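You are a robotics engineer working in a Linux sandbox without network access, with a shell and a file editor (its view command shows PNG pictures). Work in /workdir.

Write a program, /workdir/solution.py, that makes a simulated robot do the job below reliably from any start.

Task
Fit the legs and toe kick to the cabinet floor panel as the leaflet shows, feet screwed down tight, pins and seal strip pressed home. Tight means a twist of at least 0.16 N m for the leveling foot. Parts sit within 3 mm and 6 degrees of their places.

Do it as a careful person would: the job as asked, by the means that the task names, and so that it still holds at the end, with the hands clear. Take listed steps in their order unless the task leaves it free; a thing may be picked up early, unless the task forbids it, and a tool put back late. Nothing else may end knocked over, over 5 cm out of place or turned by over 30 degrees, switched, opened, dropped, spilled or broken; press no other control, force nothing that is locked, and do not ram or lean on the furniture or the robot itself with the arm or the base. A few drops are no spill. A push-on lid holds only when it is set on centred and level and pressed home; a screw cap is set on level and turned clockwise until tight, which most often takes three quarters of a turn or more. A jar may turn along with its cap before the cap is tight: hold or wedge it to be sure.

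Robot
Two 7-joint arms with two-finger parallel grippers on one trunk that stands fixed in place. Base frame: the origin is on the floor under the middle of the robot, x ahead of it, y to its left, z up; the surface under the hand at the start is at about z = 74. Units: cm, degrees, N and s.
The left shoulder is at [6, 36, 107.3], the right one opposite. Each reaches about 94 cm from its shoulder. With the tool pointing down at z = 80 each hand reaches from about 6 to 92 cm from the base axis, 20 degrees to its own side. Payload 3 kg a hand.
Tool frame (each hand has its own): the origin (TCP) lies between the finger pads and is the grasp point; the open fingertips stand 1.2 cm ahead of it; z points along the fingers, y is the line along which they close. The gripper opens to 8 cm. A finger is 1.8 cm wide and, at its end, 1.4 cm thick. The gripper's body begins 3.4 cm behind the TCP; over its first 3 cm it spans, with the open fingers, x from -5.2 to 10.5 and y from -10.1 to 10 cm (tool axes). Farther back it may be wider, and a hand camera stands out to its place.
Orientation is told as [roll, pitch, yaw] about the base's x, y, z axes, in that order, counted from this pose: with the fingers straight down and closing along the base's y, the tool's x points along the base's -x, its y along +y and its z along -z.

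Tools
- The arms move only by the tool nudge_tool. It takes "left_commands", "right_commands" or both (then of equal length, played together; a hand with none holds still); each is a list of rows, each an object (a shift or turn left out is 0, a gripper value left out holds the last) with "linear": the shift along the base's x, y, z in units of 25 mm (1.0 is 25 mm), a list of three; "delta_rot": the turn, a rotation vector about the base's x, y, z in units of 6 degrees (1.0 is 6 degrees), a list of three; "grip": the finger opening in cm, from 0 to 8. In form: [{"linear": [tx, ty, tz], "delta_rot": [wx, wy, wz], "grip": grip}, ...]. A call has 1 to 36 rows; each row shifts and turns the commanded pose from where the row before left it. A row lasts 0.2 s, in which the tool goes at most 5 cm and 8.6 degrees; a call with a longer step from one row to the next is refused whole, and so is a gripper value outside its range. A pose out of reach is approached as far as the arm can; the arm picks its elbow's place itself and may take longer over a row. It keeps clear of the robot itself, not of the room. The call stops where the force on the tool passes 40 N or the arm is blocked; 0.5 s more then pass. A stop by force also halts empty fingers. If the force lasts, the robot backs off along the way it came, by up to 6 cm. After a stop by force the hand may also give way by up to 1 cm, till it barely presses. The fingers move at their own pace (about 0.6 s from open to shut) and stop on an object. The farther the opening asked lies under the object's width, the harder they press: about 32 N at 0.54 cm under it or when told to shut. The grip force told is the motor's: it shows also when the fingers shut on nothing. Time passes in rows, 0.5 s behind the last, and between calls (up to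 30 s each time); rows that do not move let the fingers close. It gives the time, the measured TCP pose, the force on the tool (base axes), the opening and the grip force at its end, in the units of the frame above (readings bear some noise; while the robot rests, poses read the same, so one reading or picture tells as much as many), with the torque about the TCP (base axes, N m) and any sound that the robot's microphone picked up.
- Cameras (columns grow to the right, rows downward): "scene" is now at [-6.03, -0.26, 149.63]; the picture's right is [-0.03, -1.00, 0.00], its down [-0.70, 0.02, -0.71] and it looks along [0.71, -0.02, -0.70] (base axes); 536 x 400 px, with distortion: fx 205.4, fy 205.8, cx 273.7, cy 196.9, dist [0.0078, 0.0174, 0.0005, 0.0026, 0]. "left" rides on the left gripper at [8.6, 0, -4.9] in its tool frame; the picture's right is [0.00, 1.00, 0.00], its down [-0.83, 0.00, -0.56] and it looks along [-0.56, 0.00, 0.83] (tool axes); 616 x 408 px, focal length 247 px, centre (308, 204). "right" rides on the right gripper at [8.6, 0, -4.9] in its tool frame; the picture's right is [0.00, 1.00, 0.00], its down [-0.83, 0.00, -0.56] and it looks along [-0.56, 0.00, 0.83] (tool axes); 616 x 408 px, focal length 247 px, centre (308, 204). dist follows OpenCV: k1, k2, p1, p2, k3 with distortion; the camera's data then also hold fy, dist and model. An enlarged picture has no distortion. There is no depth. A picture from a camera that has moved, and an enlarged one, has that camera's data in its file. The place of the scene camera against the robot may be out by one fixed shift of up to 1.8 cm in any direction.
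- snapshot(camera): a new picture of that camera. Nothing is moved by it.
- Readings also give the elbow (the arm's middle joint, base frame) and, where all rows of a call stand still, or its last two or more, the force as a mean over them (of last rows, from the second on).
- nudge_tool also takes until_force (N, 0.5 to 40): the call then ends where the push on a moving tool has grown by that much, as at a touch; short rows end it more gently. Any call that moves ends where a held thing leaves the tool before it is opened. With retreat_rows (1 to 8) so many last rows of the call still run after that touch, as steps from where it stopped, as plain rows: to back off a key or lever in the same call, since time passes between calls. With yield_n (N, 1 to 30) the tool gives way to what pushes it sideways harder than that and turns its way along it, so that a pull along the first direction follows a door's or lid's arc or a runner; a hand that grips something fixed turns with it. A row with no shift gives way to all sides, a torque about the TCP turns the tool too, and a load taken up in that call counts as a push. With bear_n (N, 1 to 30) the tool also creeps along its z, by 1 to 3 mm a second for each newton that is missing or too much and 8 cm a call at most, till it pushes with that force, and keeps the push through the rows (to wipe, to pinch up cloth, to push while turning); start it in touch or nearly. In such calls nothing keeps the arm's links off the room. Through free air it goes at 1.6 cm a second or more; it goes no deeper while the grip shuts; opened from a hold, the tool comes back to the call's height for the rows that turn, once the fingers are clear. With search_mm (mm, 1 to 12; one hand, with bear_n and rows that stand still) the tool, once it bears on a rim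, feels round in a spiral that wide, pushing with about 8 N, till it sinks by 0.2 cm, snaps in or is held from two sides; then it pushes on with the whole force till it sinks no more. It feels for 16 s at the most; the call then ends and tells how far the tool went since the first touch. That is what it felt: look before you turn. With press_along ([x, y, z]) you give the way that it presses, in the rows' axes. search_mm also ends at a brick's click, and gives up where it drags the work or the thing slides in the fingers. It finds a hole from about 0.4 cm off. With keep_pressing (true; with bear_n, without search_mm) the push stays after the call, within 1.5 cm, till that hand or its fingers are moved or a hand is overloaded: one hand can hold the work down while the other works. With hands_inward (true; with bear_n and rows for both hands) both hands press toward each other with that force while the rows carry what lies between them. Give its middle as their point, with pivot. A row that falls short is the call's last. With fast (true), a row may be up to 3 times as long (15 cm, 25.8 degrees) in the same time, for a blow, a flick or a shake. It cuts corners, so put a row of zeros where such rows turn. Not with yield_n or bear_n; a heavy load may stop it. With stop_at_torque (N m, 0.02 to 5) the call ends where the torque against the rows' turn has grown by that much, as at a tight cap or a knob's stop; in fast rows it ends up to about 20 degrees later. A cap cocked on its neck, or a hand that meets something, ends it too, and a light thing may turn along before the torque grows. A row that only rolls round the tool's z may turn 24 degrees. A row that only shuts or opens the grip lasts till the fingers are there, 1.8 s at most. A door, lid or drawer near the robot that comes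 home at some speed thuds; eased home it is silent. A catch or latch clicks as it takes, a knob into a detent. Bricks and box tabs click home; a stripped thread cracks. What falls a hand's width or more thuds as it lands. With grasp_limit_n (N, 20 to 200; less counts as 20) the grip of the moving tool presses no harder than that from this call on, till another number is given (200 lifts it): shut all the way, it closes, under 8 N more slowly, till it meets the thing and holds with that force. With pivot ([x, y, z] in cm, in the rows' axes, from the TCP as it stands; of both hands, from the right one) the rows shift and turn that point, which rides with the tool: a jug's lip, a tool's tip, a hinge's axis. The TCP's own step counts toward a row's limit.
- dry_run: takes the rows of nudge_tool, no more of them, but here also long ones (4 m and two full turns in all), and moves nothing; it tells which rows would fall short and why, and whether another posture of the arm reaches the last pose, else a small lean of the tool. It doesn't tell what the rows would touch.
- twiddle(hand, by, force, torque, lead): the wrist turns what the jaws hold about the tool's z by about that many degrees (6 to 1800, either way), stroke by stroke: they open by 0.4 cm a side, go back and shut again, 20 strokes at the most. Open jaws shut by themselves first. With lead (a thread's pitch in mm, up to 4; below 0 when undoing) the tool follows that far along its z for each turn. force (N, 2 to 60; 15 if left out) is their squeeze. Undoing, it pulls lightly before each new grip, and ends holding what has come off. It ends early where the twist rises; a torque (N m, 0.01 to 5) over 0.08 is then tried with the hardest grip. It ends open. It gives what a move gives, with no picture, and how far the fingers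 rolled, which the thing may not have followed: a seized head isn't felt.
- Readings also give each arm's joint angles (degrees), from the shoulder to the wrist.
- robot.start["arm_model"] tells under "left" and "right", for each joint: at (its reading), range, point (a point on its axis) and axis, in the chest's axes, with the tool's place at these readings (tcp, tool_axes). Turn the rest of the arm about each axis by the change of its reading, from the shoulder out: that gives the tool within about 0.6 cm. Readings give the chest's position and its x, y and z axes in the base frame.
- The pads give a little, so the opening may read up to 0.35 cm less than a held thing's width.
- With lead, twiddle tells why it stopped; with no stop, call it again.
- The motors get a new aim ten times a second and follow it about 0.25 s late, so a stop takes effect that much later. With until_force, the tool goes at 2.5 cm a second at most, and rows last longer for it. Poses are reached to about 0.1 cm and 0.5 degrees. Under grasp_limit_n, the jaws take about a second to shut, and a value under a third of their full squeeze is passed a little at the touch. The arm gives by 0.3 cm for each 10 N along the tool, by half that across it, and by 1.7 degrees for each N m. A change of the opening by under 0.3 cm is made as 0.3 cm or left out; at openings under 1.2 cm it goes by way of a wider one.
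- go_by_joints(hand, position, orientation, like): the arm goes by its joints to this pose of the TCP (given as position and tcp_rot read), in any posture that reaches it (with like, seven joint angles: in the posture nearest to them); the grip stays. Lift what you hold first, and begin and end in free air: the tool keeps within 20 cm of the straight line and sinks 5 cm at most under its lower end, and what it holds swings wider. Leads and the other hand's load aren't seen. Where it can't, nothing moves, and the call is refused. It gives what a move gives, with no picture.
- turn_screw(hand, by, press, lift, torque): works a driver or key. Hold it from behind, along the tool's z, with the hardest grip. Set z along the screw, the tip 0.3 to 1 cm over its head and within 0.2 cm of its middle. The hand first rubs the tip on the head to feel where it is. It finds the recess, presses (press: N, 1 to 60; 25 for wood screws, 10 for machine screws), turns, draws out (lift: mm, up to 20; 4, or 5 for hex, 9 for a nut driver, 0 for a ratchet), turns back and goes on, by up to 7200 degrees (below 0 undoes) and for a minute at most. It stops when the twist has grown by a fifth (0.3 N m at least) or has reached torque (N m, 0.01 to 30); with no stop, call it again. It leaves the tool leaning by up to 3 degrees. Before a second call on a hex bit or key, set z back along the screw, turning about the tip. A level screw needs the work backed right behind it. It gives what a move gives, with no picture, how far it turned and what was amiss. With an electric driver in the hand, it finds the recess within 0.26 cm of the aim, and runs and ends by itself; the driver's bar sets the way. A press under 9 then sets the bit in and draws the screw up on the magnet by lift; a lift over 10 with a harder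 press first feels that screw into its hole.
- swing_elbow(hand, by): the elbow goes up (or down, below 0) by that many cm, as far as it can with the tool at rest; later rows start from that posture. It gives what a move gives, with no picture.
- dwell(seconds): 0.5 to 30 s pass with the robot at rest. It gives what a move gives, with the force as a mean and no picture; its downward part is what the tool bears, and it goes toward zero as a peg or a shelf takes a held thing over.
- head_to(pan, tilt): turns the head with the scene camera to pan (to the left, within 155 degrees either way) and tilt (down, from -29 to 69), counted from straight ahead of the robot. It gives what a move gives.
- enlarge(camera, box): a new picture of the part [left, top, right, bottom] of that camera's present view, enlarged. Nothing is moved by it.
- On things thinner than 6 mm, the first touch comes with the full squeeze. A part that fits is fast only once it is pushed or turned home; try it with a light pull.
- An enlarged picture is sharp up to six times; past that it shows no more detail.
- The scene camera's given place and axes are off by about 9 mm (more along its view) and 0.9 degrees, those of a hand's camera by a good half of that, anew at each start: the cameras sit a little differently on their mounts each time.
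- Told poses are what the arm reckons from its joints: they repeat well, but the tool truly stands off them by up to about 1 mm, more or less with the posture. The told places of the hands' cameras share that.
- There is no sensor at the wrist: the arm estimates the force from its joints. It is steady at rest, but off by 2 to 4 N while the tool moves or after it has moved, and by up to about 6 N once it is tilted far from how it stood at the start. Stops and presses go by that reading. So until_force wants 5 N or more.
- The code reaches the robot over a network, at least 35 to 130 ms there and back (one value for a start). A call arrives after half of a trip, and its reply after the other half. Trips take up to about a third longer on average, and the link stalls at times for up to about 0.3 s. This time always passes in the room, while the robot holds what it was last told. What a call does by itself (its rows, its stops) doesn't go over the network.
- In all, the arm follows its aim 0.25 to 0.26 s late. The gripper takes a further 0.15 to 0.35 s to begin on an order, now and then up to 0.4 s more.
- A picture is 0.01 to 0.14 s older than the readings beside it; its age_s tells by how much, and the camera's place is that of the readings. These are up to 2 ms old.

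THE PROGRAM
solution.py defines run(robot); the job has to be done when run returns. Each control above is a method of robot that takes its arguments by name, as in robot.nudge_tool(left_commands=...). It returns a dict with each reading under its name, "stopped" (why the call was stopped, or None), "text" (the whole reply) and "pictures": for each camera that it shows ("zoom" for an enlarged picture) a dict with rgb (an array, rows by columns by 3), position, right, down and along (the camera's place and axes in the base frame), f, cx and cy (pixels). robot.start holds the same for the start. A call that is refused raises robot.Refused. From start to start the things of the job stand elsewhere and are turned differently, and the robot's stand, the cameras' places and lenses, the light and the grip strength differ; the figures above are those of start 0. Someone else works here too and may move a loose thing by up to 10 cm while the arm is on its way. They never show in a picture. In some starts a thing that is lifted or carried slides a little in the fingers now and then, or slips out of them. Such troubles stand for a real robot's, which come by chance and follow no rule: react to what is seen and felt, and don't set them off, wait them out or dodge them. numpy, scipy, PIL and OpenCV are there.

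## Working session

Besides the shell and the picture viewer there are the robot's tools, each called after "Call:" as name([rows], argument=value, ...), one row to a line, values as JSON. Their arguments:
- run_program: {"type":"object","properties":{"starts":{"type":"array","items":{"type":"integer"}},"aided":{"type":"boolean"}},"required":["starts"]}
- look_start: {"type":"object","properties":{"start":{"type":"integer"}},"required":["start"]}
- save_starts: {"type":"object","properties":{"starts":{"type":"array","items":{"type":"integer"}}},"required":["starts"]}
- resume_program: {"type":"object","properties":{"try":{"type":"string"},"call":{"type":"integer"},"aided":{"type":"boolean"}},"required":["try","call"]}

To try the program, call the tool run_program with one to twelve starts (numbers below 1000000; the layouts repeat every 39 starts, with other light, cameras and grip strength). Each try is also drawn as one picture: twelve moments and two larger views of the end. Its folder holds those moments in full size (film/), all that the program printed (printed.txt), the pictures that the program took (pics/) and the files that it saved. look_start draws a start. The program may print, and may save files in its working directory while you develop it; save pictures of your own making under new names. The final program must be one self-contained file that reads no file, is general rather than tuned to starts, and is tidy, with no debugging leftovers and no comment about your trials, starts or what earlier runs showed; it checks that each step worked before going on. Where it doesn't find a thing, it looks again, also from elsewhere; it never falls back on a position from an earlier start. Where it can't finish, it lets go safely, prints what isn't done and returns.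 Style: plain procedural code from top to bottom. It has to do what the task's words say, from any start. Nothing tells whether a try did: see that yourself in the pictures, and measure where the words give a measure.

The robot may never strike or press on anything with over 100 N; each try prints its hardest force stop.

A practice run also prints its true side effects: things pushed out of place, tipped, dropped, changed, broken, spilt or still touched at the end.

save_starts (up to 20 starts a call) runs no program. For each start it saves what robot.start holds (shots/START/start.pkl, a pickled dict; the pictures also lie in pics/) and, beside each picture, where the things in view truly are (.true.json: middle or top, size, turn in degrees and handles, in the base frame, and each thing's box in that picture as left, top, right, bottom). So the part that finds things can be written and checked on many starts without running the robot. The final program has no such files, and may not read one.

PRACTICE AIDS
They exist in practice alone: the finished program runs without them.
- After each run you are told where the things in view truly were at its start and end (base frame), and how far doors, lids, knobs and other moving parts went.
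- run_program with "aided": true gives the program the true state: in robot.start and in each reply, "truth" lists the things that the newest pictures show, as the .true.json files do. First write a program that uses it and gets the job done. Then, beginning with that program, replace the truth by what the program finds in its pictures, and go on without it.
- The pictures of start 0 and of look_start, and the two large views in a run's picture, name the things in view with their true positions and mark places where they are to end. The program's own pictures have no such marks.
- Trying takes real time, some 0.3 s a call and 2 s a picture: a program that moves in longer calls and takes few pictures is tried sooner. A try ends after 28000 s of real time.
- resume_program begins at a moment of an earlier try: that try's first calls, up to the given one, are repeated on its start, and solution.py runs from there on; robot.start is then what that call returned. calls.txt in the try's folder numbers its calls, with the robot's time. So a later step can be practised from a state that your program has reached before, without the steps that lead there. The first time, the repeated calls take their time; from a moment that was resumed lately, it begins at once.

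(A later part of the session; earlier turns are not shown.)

```bash
cd /workdir; wc -l src/*.py; cat src/a_geo.py src/b_vis.py
```

```text
  199 src/a_geo.py
  200 src/b_vis.py
   72 src/c_search.py
  303 src/d_arm.py
   34 src/dev_hooks.py
  145 src/e_find.py
  114 src/f_plan.py
  598 src/g_steps.py
  101 src/h_main.py
   22 src/x_end.py
   13 src/x_resume.py
   33 src/x_test1.py
   84 src/x_test2.py
   40 src/x_test3.py
 1958 total
"""Fits sockets, pins, legs, clips, feet, toe kick and seal strip to a cabinet floor panel.

Lengths are in cm, angles in degrees, poses are 4 x 4 matrices in the base frame.
Each part is a small solid model whose outline is fitted to the hand cameras' pictures.
"""
from itertools import product

import cv2
import numpy as np
from scipy.ndimage import gaussian_filter1d, map_coordinates, maximum_filter1d
from scipy.optimize import least_squares
from scipy.spatial import ConvexHull
from scipy.spatial.transform import Rotation
from scipy.special import expit
import pickle, time, os  #DEV

HANDS = ('left', 'right')
TABLE = 74.0
UP = np.array([0.0, 0.0, 1.0])
inv = np.linalg.inv
norm = np.linalg.norm


# ---------------------------------------------------------------- poses

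def shift(x=0.0, y=0.0, z=0.0):
    pose = np.eye(4)
    pose[:3, 3] = x, y, z
    return pose


def turn(x=0.0, y=0.0, z=0.0):
    """The pose for a rotation vector."""
    pose = np.eye(4)
    pose[:3, :3] = Rotation.from_rotvec([x, y, z], degrees=True).as_matrix()
    return pose


def rotation_of(pose):
    return Rotation.from_matrix(pose[:3, :3]).as_rotvec(degrees=True)


def apply(pose, points):
    return np.asarray(points, float) @ pose[:3, :3].T + pose[:3, 3]


def apply_each(poses, points):
    return points @ poses[..., :3, :3].swapaxes(-1, -2) + poses[..., None, :3, 3]


def wrap(angle, period=360.0):
    return (angle + period / 2) % period - period / 2


def heading(vector):
    return np.degrees(np.arctan2(vector[1], vector[0]))


def lean_of(pose):
    return np.degrees(np.arccos(np.clip(pose[2, 2], -1, 1)))


def level_pose(pose):
    return shift(*pose[:3, 3]) @ turn(z=heading(pose[:3, 0]))


def unit(vectors):
    return vectors / (norm(vectors, axis=-1, keepdims=True) + 1e-12)


# ---------------------------------------------------------------- models of the parts

def circle(radius, x=0.0, y=0.0, start=0.0, end=360.0, count=32):
    a = np.radians(np.linspace(start, end, count, endpoint=end - start < 360))
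    return np.c_[x + radius * np.cos(a), y + radius * np.sin(a)]


def rectangle(x0, x1, y0, y1):
    return np.array([[x0, y0], [x1, y0], [x1, y1], [x0, y1]], float)


def planes_of(points):
    return np.unique(ConvexHull(points).equations.round(6), axis=0)


def along_sides(outline, spacing):
    """Points along a polygon, with the side's direction and the length that each stands for."""
    rows = []
    for a, b in zip(outline, np.roll(outline, -1, 0)):
        count = max(1, round(norm(b - a) / spacing))
        rows += [[*(a + (b - a) * (k + 0.5) / count), *unit(b - a), norm(b - a) / count] for k in range(count)]
    return np.array(rows)


def prism(outline, low, high, spacing, pose=np.eye(4)):
    """Corners and edges of a prism.

    Each edge row holds a point, its tangent, the normals of the two faces that meet there,
    the length it stands for, and 1 where the edge is sharp (0 on a curved wall).
    """
    edges = [[x, y, z, tx, ty, 0, ty, -tx, 0, 0, 0, facing, length, 1]
             for x, y, tx, ty, length in along_sides(outline, spacing) for z, facing in ((low, -1), (high, 1))]
    sides = unit(np.roll(outline, -1, 0) - outline)
    count = max(1, round((high - low) / spacing))
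    for p, a, b in zip(outline, np.roll(sides, 1, 0), sides):
        for z in low + (high - low) * (np.arange(count) + 0.5) / count:
            edges.append([*p, z, 0, 0, 1, a[1], -a[0], 0, b[1], -b[0], 0, (high - low) / count, a @ b < 0.7])
    edges = np.array(edges, float)
    edges[:, :12] = edges[:, :12] @ np.kron(np.eye(4), pose[:3, :3].T)
    return apply(pose, [[*p, z] for p in outline for z in (low, high)]), edges


def build(colour, prisms, rims=(), spacing=0.25):
    """A model made of prisms (outline, bottom, top, turn) and rims on level faces (outline, height, facing, weight)."""
    pieces, edges = zip(*(prism(*numbers[:3], spacing, *numbers[3:]) for numbers in prisms))
    edges = list(np.vstack(edges))
    for outline, z, facing, weight in rims:
        for x, y, tx, ty, length in along_sides(outline, spacing):
            edges.append([x, y, z, tx, ty, 0, 0, 0, facing, 0, 0, facing, length * weight, 1])
    edges, corners = np.array(edges, float), np.vstack(pieces)
    skin = edges[np.unique((edges[:, :3] / 0.45).round(), axis=0, return_index=True)[1], :3]
    middle = (corners.min(0) + corners.max(0)) / 2
    return dict(colour=colour, edges=edges, pieces=list(pieces), solids=[planes_of(p) for p in pieces], skin=skin,
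                corners=corners, middle=middle, radius=norm(corners - middle, axis=1).max())


BIG_HOLES = [(x, y) for x in (-9.7, 7.3) for y in (11.2, -11.2)]
TAB = 3.6
SMALL_HOLES = [(x, y - TAB * np.sign(y)) for x, y in BIG_HOLES]
FLANGE = np.vstack([circle(1.3, -1.08, 1.08, 90, 180, 6), circle(1.3, -1.08, -1.08, 180, 270, 6),
                    [[1.7, -2.38], [2.2, -2.25]], circle(1.0, 3.68, -0.5, -63, 0, 5),
                    circle(1.0, 3.68, 0.5, 0, 63, 5), [[2.2, 2.25], [1.7, 2.38]]])
TONGUE = np.array([[-1, 0], [1, 0], [1, 3.05], [0.72, 3.4], [-0.72, 3.4], [-1, 3.05]])

MODELS = {
    'panel': build('white', [(rectangle(-14, 14, -15.25, 15.25), -1.8, 0)],
                   [(circle(0.75, *p), 0, 1, 4) for p in BIG_HOLES]
                   + [(circle(0.41, *p, count=16), 0, 1, 4) for p in SMALL_HOLES]
                   + [(np.array([[12.8, -15.0], [12.8, 15.0]]), 0, 1, 0.5)], 0.8),
    'socket': build('black', [(circle(0.73, count=20), -1.1, 0), (FLANGE, 0, 0.5), (circle(2.095), 0.5, 2.2)],
                    [(rectangle(-1.225, 1.225, -1.225, 1.225), 2.2, 1, 1.5), (circle(0.42, TAB, count=16), 0.5, 1, 2),
                     (circle(0.42, TAB, count=16), 0, -1, 2)]),
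    'pin': build('red', [(circle(0.375, count=20), -1.78, 0), (circle(0.725), 0, 1.17)], spacing=0.15),
    'leg': build('black', [(rectangle(-1.16, 1.16, -1.16, 1.16), 0.05, 1.8), (circle(1.6), 1.8, 7.17)],
                 [(circle(1.05), 7.2, 1, 1.5)], 0.2),
    'clip': build('yellow', [(circle(2.15), 0, 1.2), (rectangle(1.9, 3.0, -1, 1), 0, 1.2),
                             (TONGUE, 3.0, 3.3, turn(y=90) @ turn(z=90))],
                  [(circle(1.65), 1.2, 1, 1), (circle(1.65), 0, -1, 1)]),
    'foot': build('grey', [(circle(1.0, count=24), -2.0, 0), (circle(2.315), 0, 1.4)]),
    'board': build('wood', [(rectangle(-0.8, 0.8, -15.25, 15.25), 0, 8.3)]
                   + [(rectangle(-1.6, -0.8, y - 1.5, y + 1.5), 3.55, 4.95) for y in (11.2, -11.2)], spacing=0.5),
    'seal': build('rubber', [(rectangle(-1.05, 1.05, -15.25, 15.25), 0, 1.2)],
                  [(rectangle(-0.82, 0.82, -15.1, 15.1), 0, -1, 0.5)], 0.5),
    'socket tray': build('wood', [(rectangle(-10.5, 10.5, -10.75, 10.75), 0, 2.6)], spacing=0.8),
    'foot tray': build('wood', [(rectangle(-7.25, 7.25, -6.7, 6.7), 0, 2.6)], spacing=0.8),
    'rest': build('wood', [(rectangle(-2.7, 2.7, -11, 11), 0, 0.6)]
                  + [(rectangle(x, x + 0.7, y - 1.3, y + 1.3), 0.6, 1.9) for x in (-1.6, 0.9) for y in (-7.2, 7.2)]),
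    'leaflet': build('white', [(np.array([[0, 0], [19.2, 0], [14.85, 25.7]]), -21, 21)], spacing=0.8),
}

# Only their ends tell where the long parts lie lengthwise, so the edges there count fourfold.
LONG = ('board', 'seal')
for name in LONG:
    MODELS[name]['edges'] = np.repeat(MODELS[name]['edges'], 1 + 3 * (abs(MODELS[name]['edges'][:, 1]) > 15.2), 0)

# The turn about its own axis after which a part looks the same (0: it is round).
SYMMETRY = dict(panel=360, socket=360, pin=0, leg=90, clip=360, foot=0, board=360, seal=180)

# The directions, in a part's own frame, that can point down when it lies at rest; upright comes first.
DOWNS = {
    'panel': [(0, 0, -1)],
    'socket': [(0, 0, -1), (0.27, 0, -0.96), (0, 0.55, -0.84), (0, -0.55, -0.84), (-0.55, 0, -0.84),
               (0, 0.98, 0.19), (0, -0.98, 0.19), (-0.98, 0, 0.19), (0, 0, 1)],
    'pin': [(0, 0, -1), (1, 0, 0), (0, 0, 1)],
    'leg': [(0, 0, -1), (1, 0, 0), (0, 0, 1)],
    'clip': [(0, 0, -1), (1, 0, 0), (0.35, 0.94, 0), (0.35, -0.94, 0), (-0.39, 0, 0.92)],
    'foot': [(0, 0, -1), (0.82, 0, -0.57), (1, 0, 0), (0, 0, 1)],
    'board': [(0, 0, -1), (1, 0, 0), (-0.98, 0, -0.2)],
    'seal': [(0, 0, -1), (1, 0, 0), (0, 0, 1)],
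}

# The leans at which a part may be set down on its way to upright; from some of them it topples further.
LEANS = dict(socket=(0, 30, 50, 100), pin=(90, 120), leg=(0, 90, 120), clip=(0, 25, 56, 90), foot=(0, 55, 75, 90),
             board=(), seal=(0, 56))


def resting(kind, down):
    """The pose of a part that rests on the plane z = 0 with its middle over the origin."""
    down = unit(np.array(down, float))
    axis = np.cross(down, -UP)
    pose = turn(*(unit(axis) if norm(axis) > 1e-6 else np.eye(3)[0]) * np.degrees(np.arccos(-down[2])))
    x, y, _ = apply(pose, MODELS[kind]['middle'])
    return shift(-x, -y, -apply(pose, MODELS[kind]['corners'])[:, 2].min()) @ pose


def yaws_of(kind, pose, step):
    """The turns about the vertical that give a part in this pose a different look."""
    period = SYMMETRY[kind] if abs(pose[2, 2]) > 0.99 else 360
    return np.arange(0, max(period, 1), step)


# ---------------------------------------------------------------- pictures

def make_view(picture, camera, cast, fingers):
    """A picture with its camera's pose, its colours relative to white, and the fingers that hide things in it."""
    rgb = (picture['rgb'] / cast).astype(np.float32)
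    soft = cv2.GaussianBlur(rgb, (0, 0), 0.7)
    white = np.clip(np.percentile(soft.mean(2), 95), 0.9, 1.5)
    total = soft.sum(2) + 0.12 * white
    return dict(rgb=rgb / white, light=soft.mean(2) / white, red=(soft[..., 0] - soft[..., 1]) / total,
                yellow=(soft[..., 1] - soft[..., 2]) / total, camera=camera, f=picture['f'],
                centre=np.array([picture['cx'], picture['cy']]) - 0.5, fingers=fingers,
                blockers=[planes_of(corners) for corners in fingers], cache={})


def project(view, points):
    d = (points - view['camera'][:3, 3]) @ view['camera'][:3, :3]
    return view['centre'] + view['f'] * d[..., :2] / np.maximum(d[..., 2:], 0.5)


def onto_plane(view, pixels, z):
    rays = np.c_[(pixels - view['centre']) / view['f'], np.ones(len(pixels))] @ view['camera'][:3, :3].T
    return view['camera'][:3, 3] + rays * (z - view['camera'][2, 3]) / np.minimum(rays[:, 2:], -1e-3)


def in_picture(view, pixels, border=3):
    height, width = view['light'].shape
    return ((pixels > border) & (pixels < [width - 1 - border, height - 1 - border])).all(-1)


def sample(image, pixels):
    return map_coordinates(image, [pixels[..., 1], pixels[..., 0]], order=1, mode='nearest')


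def colour_map(view, colour):
    """How well each pixel agrees with a colour, from 0 to 1."""
    if colour not in view['cache']:
        light, red, yellow = view['light'], view['red'], view['yellow']
        plain = expit((0.045 - abs(red)) / 0.008) * expit((0.055 - abs(yellow)) / 0.01)
        view['cache'][colour] = {
            'black': lambda: plain * expit((0.5 - light) / 0.04),
            'rubber': lambda: plain * expit((0.8 - light) / 0.05),
            'grey': lambda: plain * expit((light - 0.2) / 0.03) * expit((0.9 - light) / 0.04),
            'white': lambda: plain * expit((light - 0.45) / 0.05),
            'red': lambda: expit((red - 0.17) / 0.025),
            'yellow': lambda: expit((yellow - 0.19) / 0.02) * expit((0.22 - red) / 0.02),
            'wood': lambda: expit((red - 0.025) / 0.008) * expit((yellow - 0.03) / 0.01),
        }[colour]()
    return view['cache'][colour]


def hidden(points, eye, solids):
    """Which points lie in or behind one of the convex solids, seen from the eye."""
    result = np.zeros(len(points), bool)
    for planes in solids:
        height = points @ planes[:, :3].T + planes[:, 3] + 0.02
        rate = (eye - points) @ planes[:, :3].T
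        crossing = -height / np.where(abs(rate) < 1e-9, 1e-9, rate)
        enter = np.where(rate < 0, crossing, 0).max(1)
        leave = np.where(rate >= 0, crossing, 1).min(1)
        result |= np.maximum(enter, 0) < np.minimum(leave, 1)
    return result


def placed_solids(solids, pose):
    return [planes @ inv(pose) for planes in solids]


def in_the_way(model, pose, eye, blockers):
    """The solids of those blockers (middle, radius, solids) that lie near the line of sight to a model."""
    sight = apply(pose, model['middle']) - eye
    return [planes for middle, radius, solids in blockers for planes in solids
            if norm(eye + sight * np.clip((middle - eye) @ sight / (sight @ sight), 0, 1) - middle)
            < radius + model['radius']]


def contour(model, pose, view, blockers=()):
    """The model's edges that show in a view: points, pixels, normals, weights, and which are its outline."""
    edges = model['edges']
    eye = apply(inv(pose), view['camera'][:3, 3])
    sight = unit(eye - edges[:, :3])
    first, second = (sight * edges[:, 6:9]).sum(1), (sight * edges[:, 9:12]).sum(1)
    rim = (first > 0) != (second > 0)
    keep = np.flatnonzero(rim | ((np.minimum(first, second) > 0.2) & (edges[:, 13] > 0)))
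    keep = keep[~hidden(edges[keep, :3], eye, model['solids'])]
    edges, rim = edges[keep], rim[keep]
    points = apply(pose, edges[:, :3])
    pixels = project(view, points)
    tangent = (project(view, apply(pose, edges[:, :3] + 0.01 * edges[:, 3:6])) - pixels) / 0.01
    outward = project(view, apply(pose, edges[:, :3] + 0.01 * (edges[:, 6:9] + edges[:, 9:12]))) - pixels
    normal = unit(tangent[:, ::-1] * [1, -1])
    normal *= np.where((normal * outward).sum(1) < 0, -1, 1)[:, None]
    weight = np.minimum(norm(tangent, axis=1) * edges[:, 12] / 4, 1.0)
    keep = in_picture(view, pixels) & ((points - view['camera'][:3, 3]) @ view['camera'][:3, 2] > 2)
    keep[keep] = ~hidden(points[keep], view['camera'][:3, 3],
                         view['blockers'] + in_the_way(model, pose, view['camera'][:3, 3], blockers))
    return points[keep], pixels[keep], normal[keep], weight[keep], rim[keep]


# In pixels: the spacing of samples across an edge, an edge's scatter, and how far a whole outline may be swollen.
STEP, EDGE_NOISE, SWELL = 0.5, 0.4, 0.3
GAMMA = 2.2


def edge_profiles(view, colour, pixels, normal, rim, span):
    """Edge strength (0 to 1) at peaks along each normal, and each peak's exact offset in pixels."""
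    offsets = STEP * np.arange(-span - 6, span + 7)
    lines = pixels[:, None] + offsets[:, None] * normal[:, None]
    across = normal[:, None, ::-1] * [1, -1]
    values = np.stack([sum(sample(view['rgb'][..., c], lines + k * across) for k in (-1.2, 0, 1.2)) / 3
                       for c in range(3)], -1)
    slope = norm(gaussian_filter1d(values ** GAMMA, 1.5, axis=1, order=1), axis=2) / STEP / np.sqrt(3)
    shade = gaussian_filter1d((values ** GAMMA).mean(2), 1.5, axis=1) ** (1 / GAMMA) + 0.01
    level = (0.006 + 0.022 * shade) * GAMMA * shade ** (GAMMA - 1)
    a, b, c = slope[:, 5:-7], slope[:, 6:-6], slope[:, 7:-5]
    strength = ((b >= a) & (b > c)) * b ** 2 / (b ** 2 + level[:, 6:-6] ** 2)
    inside = sample(colour_map(view, colour), lines[:, 2:-10])
    strength *= np.where(rim[:, None], 0.25 + 0.75 * inside, 1.0)
    return strength, offsets[6:-6] + STEP * np.clip(0.5 * (a - c) / np.minimum(a - 2 * b + c, -1e-9), -0.5, 0.5)


def about(pivot, twist):
    """The motion for a shift and a turn about a point."""
    return shift(*(pivot + twist[:3])) @ turn(*twist[3:]) @ shift(*-pivot)


def measure_edges(group, motion, pivot, views, reach):
    """Edge profiles of the moved group in all views, with how each edge goes in the picture for a further twist."""
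    parts = []
    for (kind, pose, blockers), view in product(group, views):
        points, pixels, normal, weight, rim = contour(MODELS[kind], motion @ pose, view, blockers)
        pull = np.stack([((project(view, points + 0.01 * axis) - pixels) * normal).sum(1) / 0.01
                         for axis in np.eye(3)], 1)
        rates = np.c_[pull, np.radians(np.cross(points - apply(motion, pivot), pull))]
        parts.append((view, MODELS[kind]['colour'], pixels, normal, rim, weight, rates))
    rim, weight, rates = (np.concatenate([part[k] for part in parts]) for k in (4, 5, 6))
    span = int(np.clip(norm(rates * reach, axis=1).max(initial=0) + 3, 3, 40) / STEP)
    strength, offset = map(np.vstack, zip(*(edge_profiles(*part[:5], span) for part in parts)))
    return strength, offset, rates, weight * np.where(rim, 1.0, 0.6), rim, span


SCATTER = np.random.default_rng(0).normal(size=(1200, 6))


def fit_group(group, pivot, views, doubt, axes=np.eye(3)):
    """Fits things (kind, pose, blockers) that move as one to the edges in the views.

    doubt tells how far off they may be: three shifts and three turns about the pivot, along the given axes.
    Gives the motion that puts them right, and the share of their edges that were found.
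    """
    frame = np.kron(np.eye(2), axes) * np.maximum(doubt, 1e-4)
    strength, _, rates, weight, _, span = measure_edges(group, np.eye(4), pivot, views, 2.5 * norm(frame, axis=1))
    if weight.sum() < 4:
        return np.eye(4), 0.0
    rates = rates @ frame / STEP
    starts = np.arange(len(weight)) * (2 * span + 1)
    best = np.zeros(6)
    for scale in (1.0, 0.5, 0.25, 0.1):
        blur = max(1.2, 0.3 * scale * np.median(norm(rates, axis=1)))
        soft = gaussian_filter1d(maximum_filter1d(strength, 2 * int(blur) + 1, axis=1), blur / 2, axis=1)
        trials = np.vstack([best, best + scale * SCATTER])
        found = [soft.take(np.clip(batch @ rates.T + span + 0.5, 0, 2 * span).astype(int) + starts) @ weight
                 for batch in np.array_split(trials, 20)]
        best = trials[(np.concatenate(found) / weight.sum() - 0.004 * (trials ** 2).sum(1)).argmax()]
    for width in (1.5, 1.0, 0.7):
        strength, offset, rates, weight, rim, _ = measure_edges(group, about(pivot, frame @ best), pivot, views, 0)
        if weight.sum() < 4:
            return np.eye(4), 0.0
        rates, change = np.c_[rates @ frame, SWELL * rim], np.zeros(7)
        for _ in range(4):
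            agree = strength * np.exp(-0.5 * ((offset - (rates @ change)[:, None]) / width) ** 2)
            rows = np.arange(len(weight)), agree.argmax(1)
            trust = weight * agree[rows] / EDGE_NOISE ** 2
            change = np.linalg.solve(rates.T * trust @ rates + np.eye(7),
                                     rates.T * trust @ offset[rows] - np.r_[best, 0])
        best = best + change[:6]
    return about(pivot, frame @ best), weight @ agree[rows] / weight.sum()


def fit(kind, pose, views, doubt, blockers=(), centre=None):
    """Fits one thing, turning it about a point of its own (its middle if none is given); gives pose and score."""
    pivot = apply(pose, MODELS[kind]['middle'] if centre is None else centre)
    motion, score = fit_group([(kind, pose, blockers)], pivot, views, doubt)
    return motion @ pose, score


def fit_closely(kind, pose, views, doubt, blockers=(), centre=None):
    """Like fit, but also tries the part slid along or spun round, and takes what explains the most edges."""
    first = fit(kind, pose, views, doubt, blockers, centre)
    if kind in LONG:
        changes = [shift(y=slide) for slide in np.arange(-12, 12.1, 0.75) if slide]
        doubt = [0.25, 0.25, 0.05, 0.2, 0.2, 0.3]
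    else:
        changes = [turn(z=yaw) for yaw in range(8, SYMMETRY[kind], 8)]
    fits = [first] + [fit(kind, first[0] @ change, views, doubt, blockers, centre) for change in changes]
    explained = [(score - 0.12) * sum(contour(MODELS[kind], pose, view, blockers)[3].sum() for view in views)
                 for pose, score in fits]
    explained[0] *= 1.03
    return fits[np.argmax(explained)]
```

```bash
cd /workdir; cat src/c_search.py src/d_arm.py
```

```text
def direction_maps(view, colour):
    """For 16 directions, how near each pixel is to an edge that leaves the colour that way, from 0 to 255."""
    if view['cache'].get('edge colour') != colour:
        soft = cv2.GaussianBlur(view['rgb'], (0, 0), 0.9)
        slopes = [cv2.Sobel(soft, cv2.CV_32F, *order) / 8 for order in ((1, 0), (0, 1))]
        level = 0.008 + 0.025 * soft.mean(2)
        covered = np.zeros(level.shape, np.uint8)
        for corners in view['fingers']:
            cv2.fillConvexPoly(covered, cv2.convexHull(project(view, corners).astype(np.int32)), 1)
        covered[[0, -1]] = covered[:, [0, -1]] = 1
        maps = []
        for c, s in circle(1, count=16):
            across, along = [((a * slopes[0] + b * slopes[1]) ** 2).mean(2) for a, b in ((c, s), (-s, c))]
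            inside = cv2.warpAffine(colour_map(view, colour), np.array([[1, 0, 2 * c], [0, 1, 2 * s]]),
                                    level.shape[::-1])
            strength = cv2.dilate((inside * across / (across + 5 * along + level ** 2)).astype(np.float32),
                                  np.ones((3, 3)))
            maps.append((255 * np.where(covered, 0.3, strength)).astype(np.uint8))
        view['cache'].update({'edge colour': colour, 'edges': np.array(maps)})
    return view['cache']['edges']


def at_pixels(image, pixels, *first):
    height, width = image.shape[-2:]
    pixels = np.rint(pixels).astype(int)
    return image[(*first, pixels[..., 1].clip(0, height - 1), pixels[..., 0].clip(0, width - 1))]


def guesses(kind, views, region, poses, count):
    """Slides the part, in each of the poses, over a region (x0, x1, y0, y1); gives the likeliest places."""
    model = MODELS[kind]
    pitch = np.clip(0.12 * model['radius'], 0.25, 0.45)
    grid = np.mgrid[region[0]:region[1]:pitch, region[2]:region[3]:pitch, 0:1].reshape(3, -1).T
    near = [cv2.dilate(cv2.blur(colour_map(view, model['colour']), (4, 4)),
                       np.ones((25, 25) if kind == 'clip' else (5, 5))) for view in views]
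    found, tiles = [], {}
    for pose in poses:
        middle = apply(pose, model['middle'])
        key = tuple(middle.round(1))
        if key not in tiles:
            votes = 0
            for view, image in zip(views, near):
                pixels = project(view, grid + middle)
                votes += np.where(in_picture(view, pixels), np.where(at_pixels(image, pixels) > 0.5, 1, -1), 0)
            cells = grid[votes > 0]
            tile = (cells[:, :2] // 7) @ [1000, 1]
            tiles[key] = [cells[tile == t] for t in np.unique(tile)]
        for cells in tiles[key]:
            centre, score = cells.mean(0), 0
            for view in views:
                points, _, normal, weight, rim = contour(model, shift(*centre) @ pose, dict(view, blockers=[]))
                total = np.cumsum(weight * rim)
                if len(total) == 0 or total[-1] < 3:
                    score += np.full(len(cells), 0.3)
                    continue
                picks = np.searchsorted(total, total[-1] * (np.arange(40) + 0.5) / 40)
                bins = np.rint(np.arctan2(normal[picks, 1], normal[picks, 0]) * 8 / np.pi).astype(int) % 16
                pixels = project(view, points[picks] + (cells - centre)[:, None])
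                score += at_pixels(direction_maps(view, model['colour']), pixels, bins).mean(1) / 255
            for _ in range(3):
                k = score.argmax()
                found.append((score[k] / len(views), shift(*cells[k]) @ pose))
                score[norm(cells - cells[k], axis=1) < 2] = 0
    chosen = []
    for score, pose in sorted(found, key=lambda f: -f[0]):
        middle = apply(pose, model['middle'])
        rivals = [other for other in chosen if norm(apply(other, model['middle']) - middle) < 2]
        if score > 0.25 and len(chosen) < count and len(rivals) < 6:
            chosen.append(pose)
    return chosen


# ---------------------------------------------------------------- the hands and the room round them

STATE = dict(robot=None, reading=None, things=[], held={}, snaps=0, bias={}, offset={}, mount={}, cast={})
DOWN = np.diag([-1.0, 1.0, -1.0, 1.0])
MOUNT = np.array([[0, -0.8266, -0.5628, 8.6], [1, 0, 0, 0], [0, -0.5628, 0.8266, -4.9], [0, 0, 0, 1]])
SIDE, OTHER = dict(left=1, right=-1), dict(left='right', right='left')


def slab(outline, half_width):
    return np.array([[x, y, z] for x, z in outline for y in (-half_width, half_width)], float)


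# The hand's body, camera, rear box and wrist in the tool frame, each a little larger than it is.
HAND_BODY = [slab([(-3.0, -3.2), (3.0, -3.2), (3.2, -10), (-3.2, -10)], 10.6),
             slab([(8.55, -4.0), (10.8, -6.5), (9.0, -8.2), (2.8, -9), (2.8, -5)], 2.5),
             slab([(-5.4, -4.3), (-2.8, -4.3), (-2.8, -9), (-5.4, -9)], 2.5),
             np.array([[*p, z] for p in circle(6.7, count=8) for z in (-9.5, -28)])]


def finger_pieces(opening):
    sections = [[(1.2, 0, 1.45), (-1.0, 0, 1.65)], [(-1.0, 0.4, 1.75), (-3.4, 0.3, 2.8)]]
    return [np.array([[x, side * (opening / 2 + y), z] for x in (-0.92, 0.92) for z, *ys in rows for y in ys])
            for side in (-1, 1) for rows in sections]


def surface_of(corners, spacing):
    """Points spread over those faces of a convex piece of the hand that are not turned to the arm."""
    hull = ConvexHull(corners)
    shares = sorted(((i, j, 24 - i - j) for i in range(25) for j in range(25 - i)), key=np.count_nonzero)
    points = np.einsum('sk,tkd->std', shares, corners[hull.simplices[hull.equations[:, 2] > -0.8]]).reshape(-1, 3) / 24
    return points[np.unique((points / spacing).round(), axis=0, return_index=True)[1]]


BODY_POINTS = np.vstack([surface_of(corners, spacing) for corners, spacing in zip(HAND_BODY, (1.0, 1.0, 1.0, 2.5))])
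FINGER_POINTS = np.vstack([surface_of(corners, 0.45) for corners in finger_pieces(1.0)])


def finger_points(opening):
    return FINGER_POINTS + np.multiply.outer((opening - 1) / 2, np.sign(FINGER_POINTS) * [0, 1, 0])


def things(kind=None, **features):
    return [t for t in STATE['things']
            if kind in (None, t['kind']) and all(t.get(name) == value for name, value in features.items())]


def middle_of(thing):
    return apply(thing['pose'], MODELS[thing['kind']]['middle'])


def others(*left_out):
    """All things that stand on the bench, but for those named."""
    return [t for t in things() if t['state'] not in ('held', 'lost') and not any(t is u for u in left_out)]


def solids_of(standing):
    return [(middle_of(t), MODELS[t['kind']]['radius'], placed_solids(MODELS[t['kind']]['solids'], t['pose']))
            for t in standing]


# The map of the bench: the size of a cell, the place of the first, their number, and safety margins in cells.
CELL, FIRST_CELL, CELLS, MARGINS = 0.15, np.array([35.0, -66.0]), (600, 880), (1, 3, 6, 9)


def cells_of(points):
    return tuple(((points[..., k] - FIRST_CELL[k]) / CELL + 0.5).astype(int).clip(0, CELLS[k] - 1) for k in (0, 1))


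def room_of(standing, margins=MARGINS):
    """Maps of how high the bench and these things on it stand, with the things widened by each margin."""
    heights = np.full(CELLS, TABLE, np.float32)
    for thing in standing:
        model = MODELS[thing['kind']]
        for corners, planes in zip(model['pieces'], placed_solids(model['solids'], thing['pose'])):
            box = tuple(slice(cells.min(), cells.max() + 1) for cells in cells_of(apply(thing['pose'], corners)))
            points, upper = FIRST_CELL + CELL * np.moveaxis(np.mgrid[box], 0, -1), planes[:, 2] > -1e-6
            z = -(points @ planes[:, :2].T + planes[:, 3]) / np.where(abs(planes[:, 2]) < 1e-6, 1e-6, planes[:, 2])
            top = z[..., upper].min(-1)
            heights[box] = np.maximum(heights[box], np.where(top > z[..., ~upper].max(-1), top, 0))
    return np.array([cv2.dilate(heights, cv2.getStructuringElement(cv2.MORPH_ELLIPSE, (2 * k + 1, 2 * k + 1)))
                     for k in margins])


def clearance(poses, points, maps):
    """For each map and pose, how far the points could still sink."""
    points = apply_each(poses, points)
    return (points[..., 2] - maps[(..., *cells_of(points))]).min(-1)


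def hand_clearance(poses, opening, room):
    """The same for a hand, whose body keeps a wider margin than its fingers."""
    return np.minimum(clearance(poses, finger_points(opening), room[:-1]), clearance(poses, BODY_POINTS, room[1:]))


def wrist_state(hand, poses):
    """For a tool pose, or many: how much reach is to spare, and the angle of the last joint."""
    x, y, z = np.einsum('...ij,...i->j...', poses[..., :3, :3], [6.0, 36.0 * SIDE[hand], 107.3] - poses[..., :3, 3])
    return 71.9 - np.hypot(np.hypot(x, y) - 8.8, z + 20.7), wrap(SIDE[hand] * heading([x, y]) + 45) - 45


def within_reach(hand, pose, spare):
    """The pose, drawn toward the shoulder until the arm has this much reach to spare."""
    while wrist_state(hand, pose)[0] < spare and pose[0, 3] > 40:
        pose = shift(*0.2 * unit(np.r_[[6.0, 36.0 * SIDE[hand]] - pose[:2, 3], 0])) @ pose
    return pose


def strain(hand, poses):
    """How near tool poses are to the arm's limits: 0 is easy, and more than 9 cannot be done."""
    reach, roll = wrist_state(hand, poses)
    return (99 * ((reach < 0.15) | (roll < -195) | (roll > 108) | (poses[..., 2, 2] > -0.55))
            + 0.6 * np.maximum(0, 1 - reach / 1.5) + np.maximum(0, abs(roll + 45) - 125) / 40)


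# ---------------------------------------------------------------- moving

def call(name, **arguments):
    reply = getattr(STATE['robot'], name)(**arguments)
    if 'left_position' in reply:
        STATE['reading'] = reply
    STATE['snaps'] += 'snap' in str(reply.get('heard'))
    dev_call(name, arguments, reply)  #DEV
    return reply


def read(hand, what):
    return np.array(STATE['reading'][f'{hand}_{what}'], float)


def tool(hand):
    pose = shift(*(read(hand, 'position') + STATE['bias'][hand] + STATE['offset'][hand]))
    pose[:3, :3] = Rotation.from_euler('xyz', read(hand, 'tcp_rot'), degrees=True).as_matrix()
    return pose @ DOWN


def posture(position, yaw, tilt=(0, 0, 0)):
    """The pose of a tool that points down, is turned by yaw and then leaned by a rotation vector."""
    return shift(*position) @ turn(*tilt) @ turn(z=yaw) @ DOWN


def numbers_of(hand, pose, roll=None):
    """Position, yaw and lean of a tool pose, with the yaw unwound as the last joint's range demands."""
    tilt = unit(np.cross(-UP, pose[:3, 2])) * (180 - lean_of(pose))
    yaw = heading((turn(*-tilt) @ pose @ DOWN)[:3, 0])
    roll = wrist_state(hand, pose)[1] if roll is None else roll
    about = heading(pose[:2, 3] - [6.0, 36.0 * SIDE[hand]]) + SIDE[hand] * roll
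    return np.r_[pose[:3, 3], about + wrap(yaw - about), tilt]


def here(hand):
    return numbers_of(hand, tool(hand), read(hand, 'joint angles')[6])


def between(start, end, pace):
    """Poses from one set of numbers to another, a row apart, starting and ending gently."""
    change = end - start
    length = max(norm(change[:3]) / pace, (abs(change[3]) + norm(change[4:])) / 8, 0.1)
    ease = [1 / 3, 2 / 3] if length > 2 and pace > 1 else []
    shares = np.cumsum([*ease, *np.ones(int(np.ceil(length - len(ease)))), *ease[::-1]])
    return [posture(n[:3], n[3], n[4:]) for n in start + np.outer(shares / shares[-1], change)]


def rows_for(start, poses):
    return [dict(linear=list((b[:3, 3] - a[:3, 3]) / 2.5), delta_rot=list(rotation_of(b @ inv(a)) / 6))
            for a, b in zip([start, *poses], poses)]


def play(hand, rows, **options):
    """Plays rows for one hand and tells why they were stopped, if they were. A lost load raises."""
    for first in range(0, len(rows), 36):
        stopped = call('nudge_tool', **{f'{hand}_commands': rows[first:first + 36]}, **options)['stopped']
        load = STATE['held'].get(hand)
        if load and ('left the tool' in (stopped or '') or read(hand, 'opening') < load['width'] - 0.6):
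            load.update(pose=tool(hand) @ load['grip'], state='lost')
            del STATE['held'][hand]
            raise RuntimeError(f"the {load['kind']} slipped out of the fingers")
        if stopped:
            return stopped
    return None


def glide(hand, target, pace=3.5, grip=None, **options):
    """Goes straight to a pose; pace is in cm a row."""
    start = here(hand)
    end = numbers_of(hand, target)
    if abs(wrap(end[3] - start[3])) < 15:
        end[3] = start[3] + wrap(end[3] - start[3])
    rows = rows_for(tool(hand), [within_reach(hand, pose, 0) for pose in between(start, end, pace)])
    if grip is not None:
        rows[0]['grip'] = grip
    return play(hand, rows, **options)


def error_of(hand, target):
    now = tool(hand)
    return max(norm(target[:3, 3] - now[:3, 3]), 0.2 * norm(rotation_of(target @ inv(now))))


def step_to(hand, target, pace, **options):
    """A short, exact move. Turns smaller than the play in the joints are left out."""
    now = tool(hand)
    if norm(rotation_of(target @ inv(now))) > 0.6:
        return glide(hand, target, pace, **options)
    count = int(np.ceil(norm(target[:3, 3] - now[:3, 3]) / pace + 1e-6))
    return play(hand, [dict(linear=list((target[:3, 3] - now[:3, 3]) / count / 2.5))] * count, **options)


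def settle(hand, target, within):
    """Corrects what is left between the tool and a pose near it."""
    for _ in range(2):
        if error_of(hand, target) > within:
            step_to(hand, target, 1.0)
    return error_of(hand, target) < max(2 * within, 0.3)


def set_grip(hand, opening):
    play(hand, [dict(grip=float(opening))])
    return float(read(hand, 'opening'))


def travel(hand, target, grip=None):
    """Goes up, across and down to a pose, as low as the things on the bench allow."""
    if wrist_state(hand, target)[0] < -0.1:
        raise RuntimeError(f'the {hand} hand does not reach where it is needed')
    start, end, load = here(hand), numbers_of(hand, target), STATE['held'].get(hand)
    level = max(start[2], end[2], 88 if things(state='lost') and not load else 0)
    across = np.array(between(*(np.r_[n[:2], level, n[3:]] for n in (start, end)), 0.8))
    room = room_of(others(), MARGINS[2:])
    gap = hand_clearance(across, max(read(hand, 'opening'), grip or 0), room).min()
    if load:
        gap = min(gap, clearance(across @ load['grip'], MODELS[load['kind']]['skin'], room[0]).min())
    level = max(level, min(level + 0.9 - gap, 104))
    over = [np.r_[n[:2], level, n[3:]] for n in (start, end)]
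    legs = [between(a, b, 3.5) for a, b in zip([start, *over], [*over, end]) if norm(a - b) > 0.01]
    rows = rows_for(tool(hand), [within_reach(hand, pose, 0) for pose in sum(legs, [])])
    if grip is not None and rows:
        rows[len(legs[0]) if level > start[2] + 0.01 and len(legs) > 1 else 0]['grip'] = grip
    stopped = play(hand, rows)
    if not settle(hand, target, 0.4):
        raise RuntimeError(f'the {hand} hand did not get where it was sent ({stopped})')


def arm_can(hand, targets):
    """Asks the robot whether the arm can go through these poses from where it is."""
    stops = [here(hand), *(numbers_of(hand, target) for target in targets)]
    numbers = np.vstack([np.linspace(a, b, 9)[1:] for a, b in zip(stops, stops[1:])])
    rows = rows_for(tool(hand), [posture(n[:3], n[3], n[4:]) for n in numbers])
    reply = call('dry_run', **{f'{hand}_commands': rows})
    log('dry', reply['text'])  #DEV
    return f'{hand} hand would fall short' not in reply


def rest_pose(hand):
    return posture([48, 38 * SIDE[hand], 103], 0)


def withdraw(hand):
    if error_of(hand, rest_pose(hand)) > 3:
        travel(hand, rest_pose(hand))


# ---------------------------------------------------------------- looking

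def camera_of(picture):
    camera = shift(*picture['position'])
    camera[:3, :3] = Rotation.from_matrix(np.array([picture[k] for k in ('right', 'down', 'along')]).T).as_matrix()
    return camera


def look(hand, points=None):
    """A view from a hand's camera; with points, the part of it round them, enlarged."""
    if points is None:
        picture = call('snapshot', camera=hand)['pictures'][hand]
    else:
        lens = dict(camera=tool(hand) @ MOUNT @ STATE['mount'][hand], f=247.0, centre=np.array([308, 204]))
        pixels = project(lens, points)
        low, high = pixels.min(0) - 14, pixels.max(0) + 14
        half = np.array([308, 204]) * np.clip(((high - low) / [616, 408]).max(), 0.33, 0.99)
        centre = np.clip((low + high) / 2, half, [616, 408] - half)
        picture = call('enlarge', camera=hand, box=[int(v) for v in (*centre - half, *centre + half)])
        picture = picture['pictures']['zoom']
    told = camera_of(picture)
    if hand not in STATE['cast']:
        colours = cv2.blur(picture['rgb'], (5, 5)).reshape(-1, 3).astype(float)
        STATE['cast'][hand] = np.median(colours[colours[:, 2] >= np.percentile(colours[:, 2], 88)], 0)
    pose = shift(*STATE['offset'][hand]) @ told @ inv(MOUNT)
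    fingers = [apply(pose, corners) for corners in finger_pieces(read(hand, 'opening'))]
    view = make_view(picture, pose @ MOUNT @ STATE['mount'][hand], STATE['cast'][hand], fingers)
    view.update(tool=pose, told=told)
    view['blockers'] += [planes_of(apply(tool(OTHER[hand]), corners))
                         for corners in HAND_BODY + finger_pieces(read(OTHER[hand], 'opening'))]
    for holder, part in STATE['held'].items():
        part['pose'] = tool(holder) @ part['grip']
    dev_view(hand, picture, view)  #DEV
    return view


def viewpoint(hand, point, yaw, pitch, distance):
    """A tool pose from which the camera looks at a point, drawn back as far as the arm's reach demands."""
    pose = posture([0, 0, 0], yaw) @ turn(y=pitch)
    return within_reach(hand, shift(*(point - apply(pose @ MOUNT, [0, 0, distance]))) @ pose, 1.5)
```

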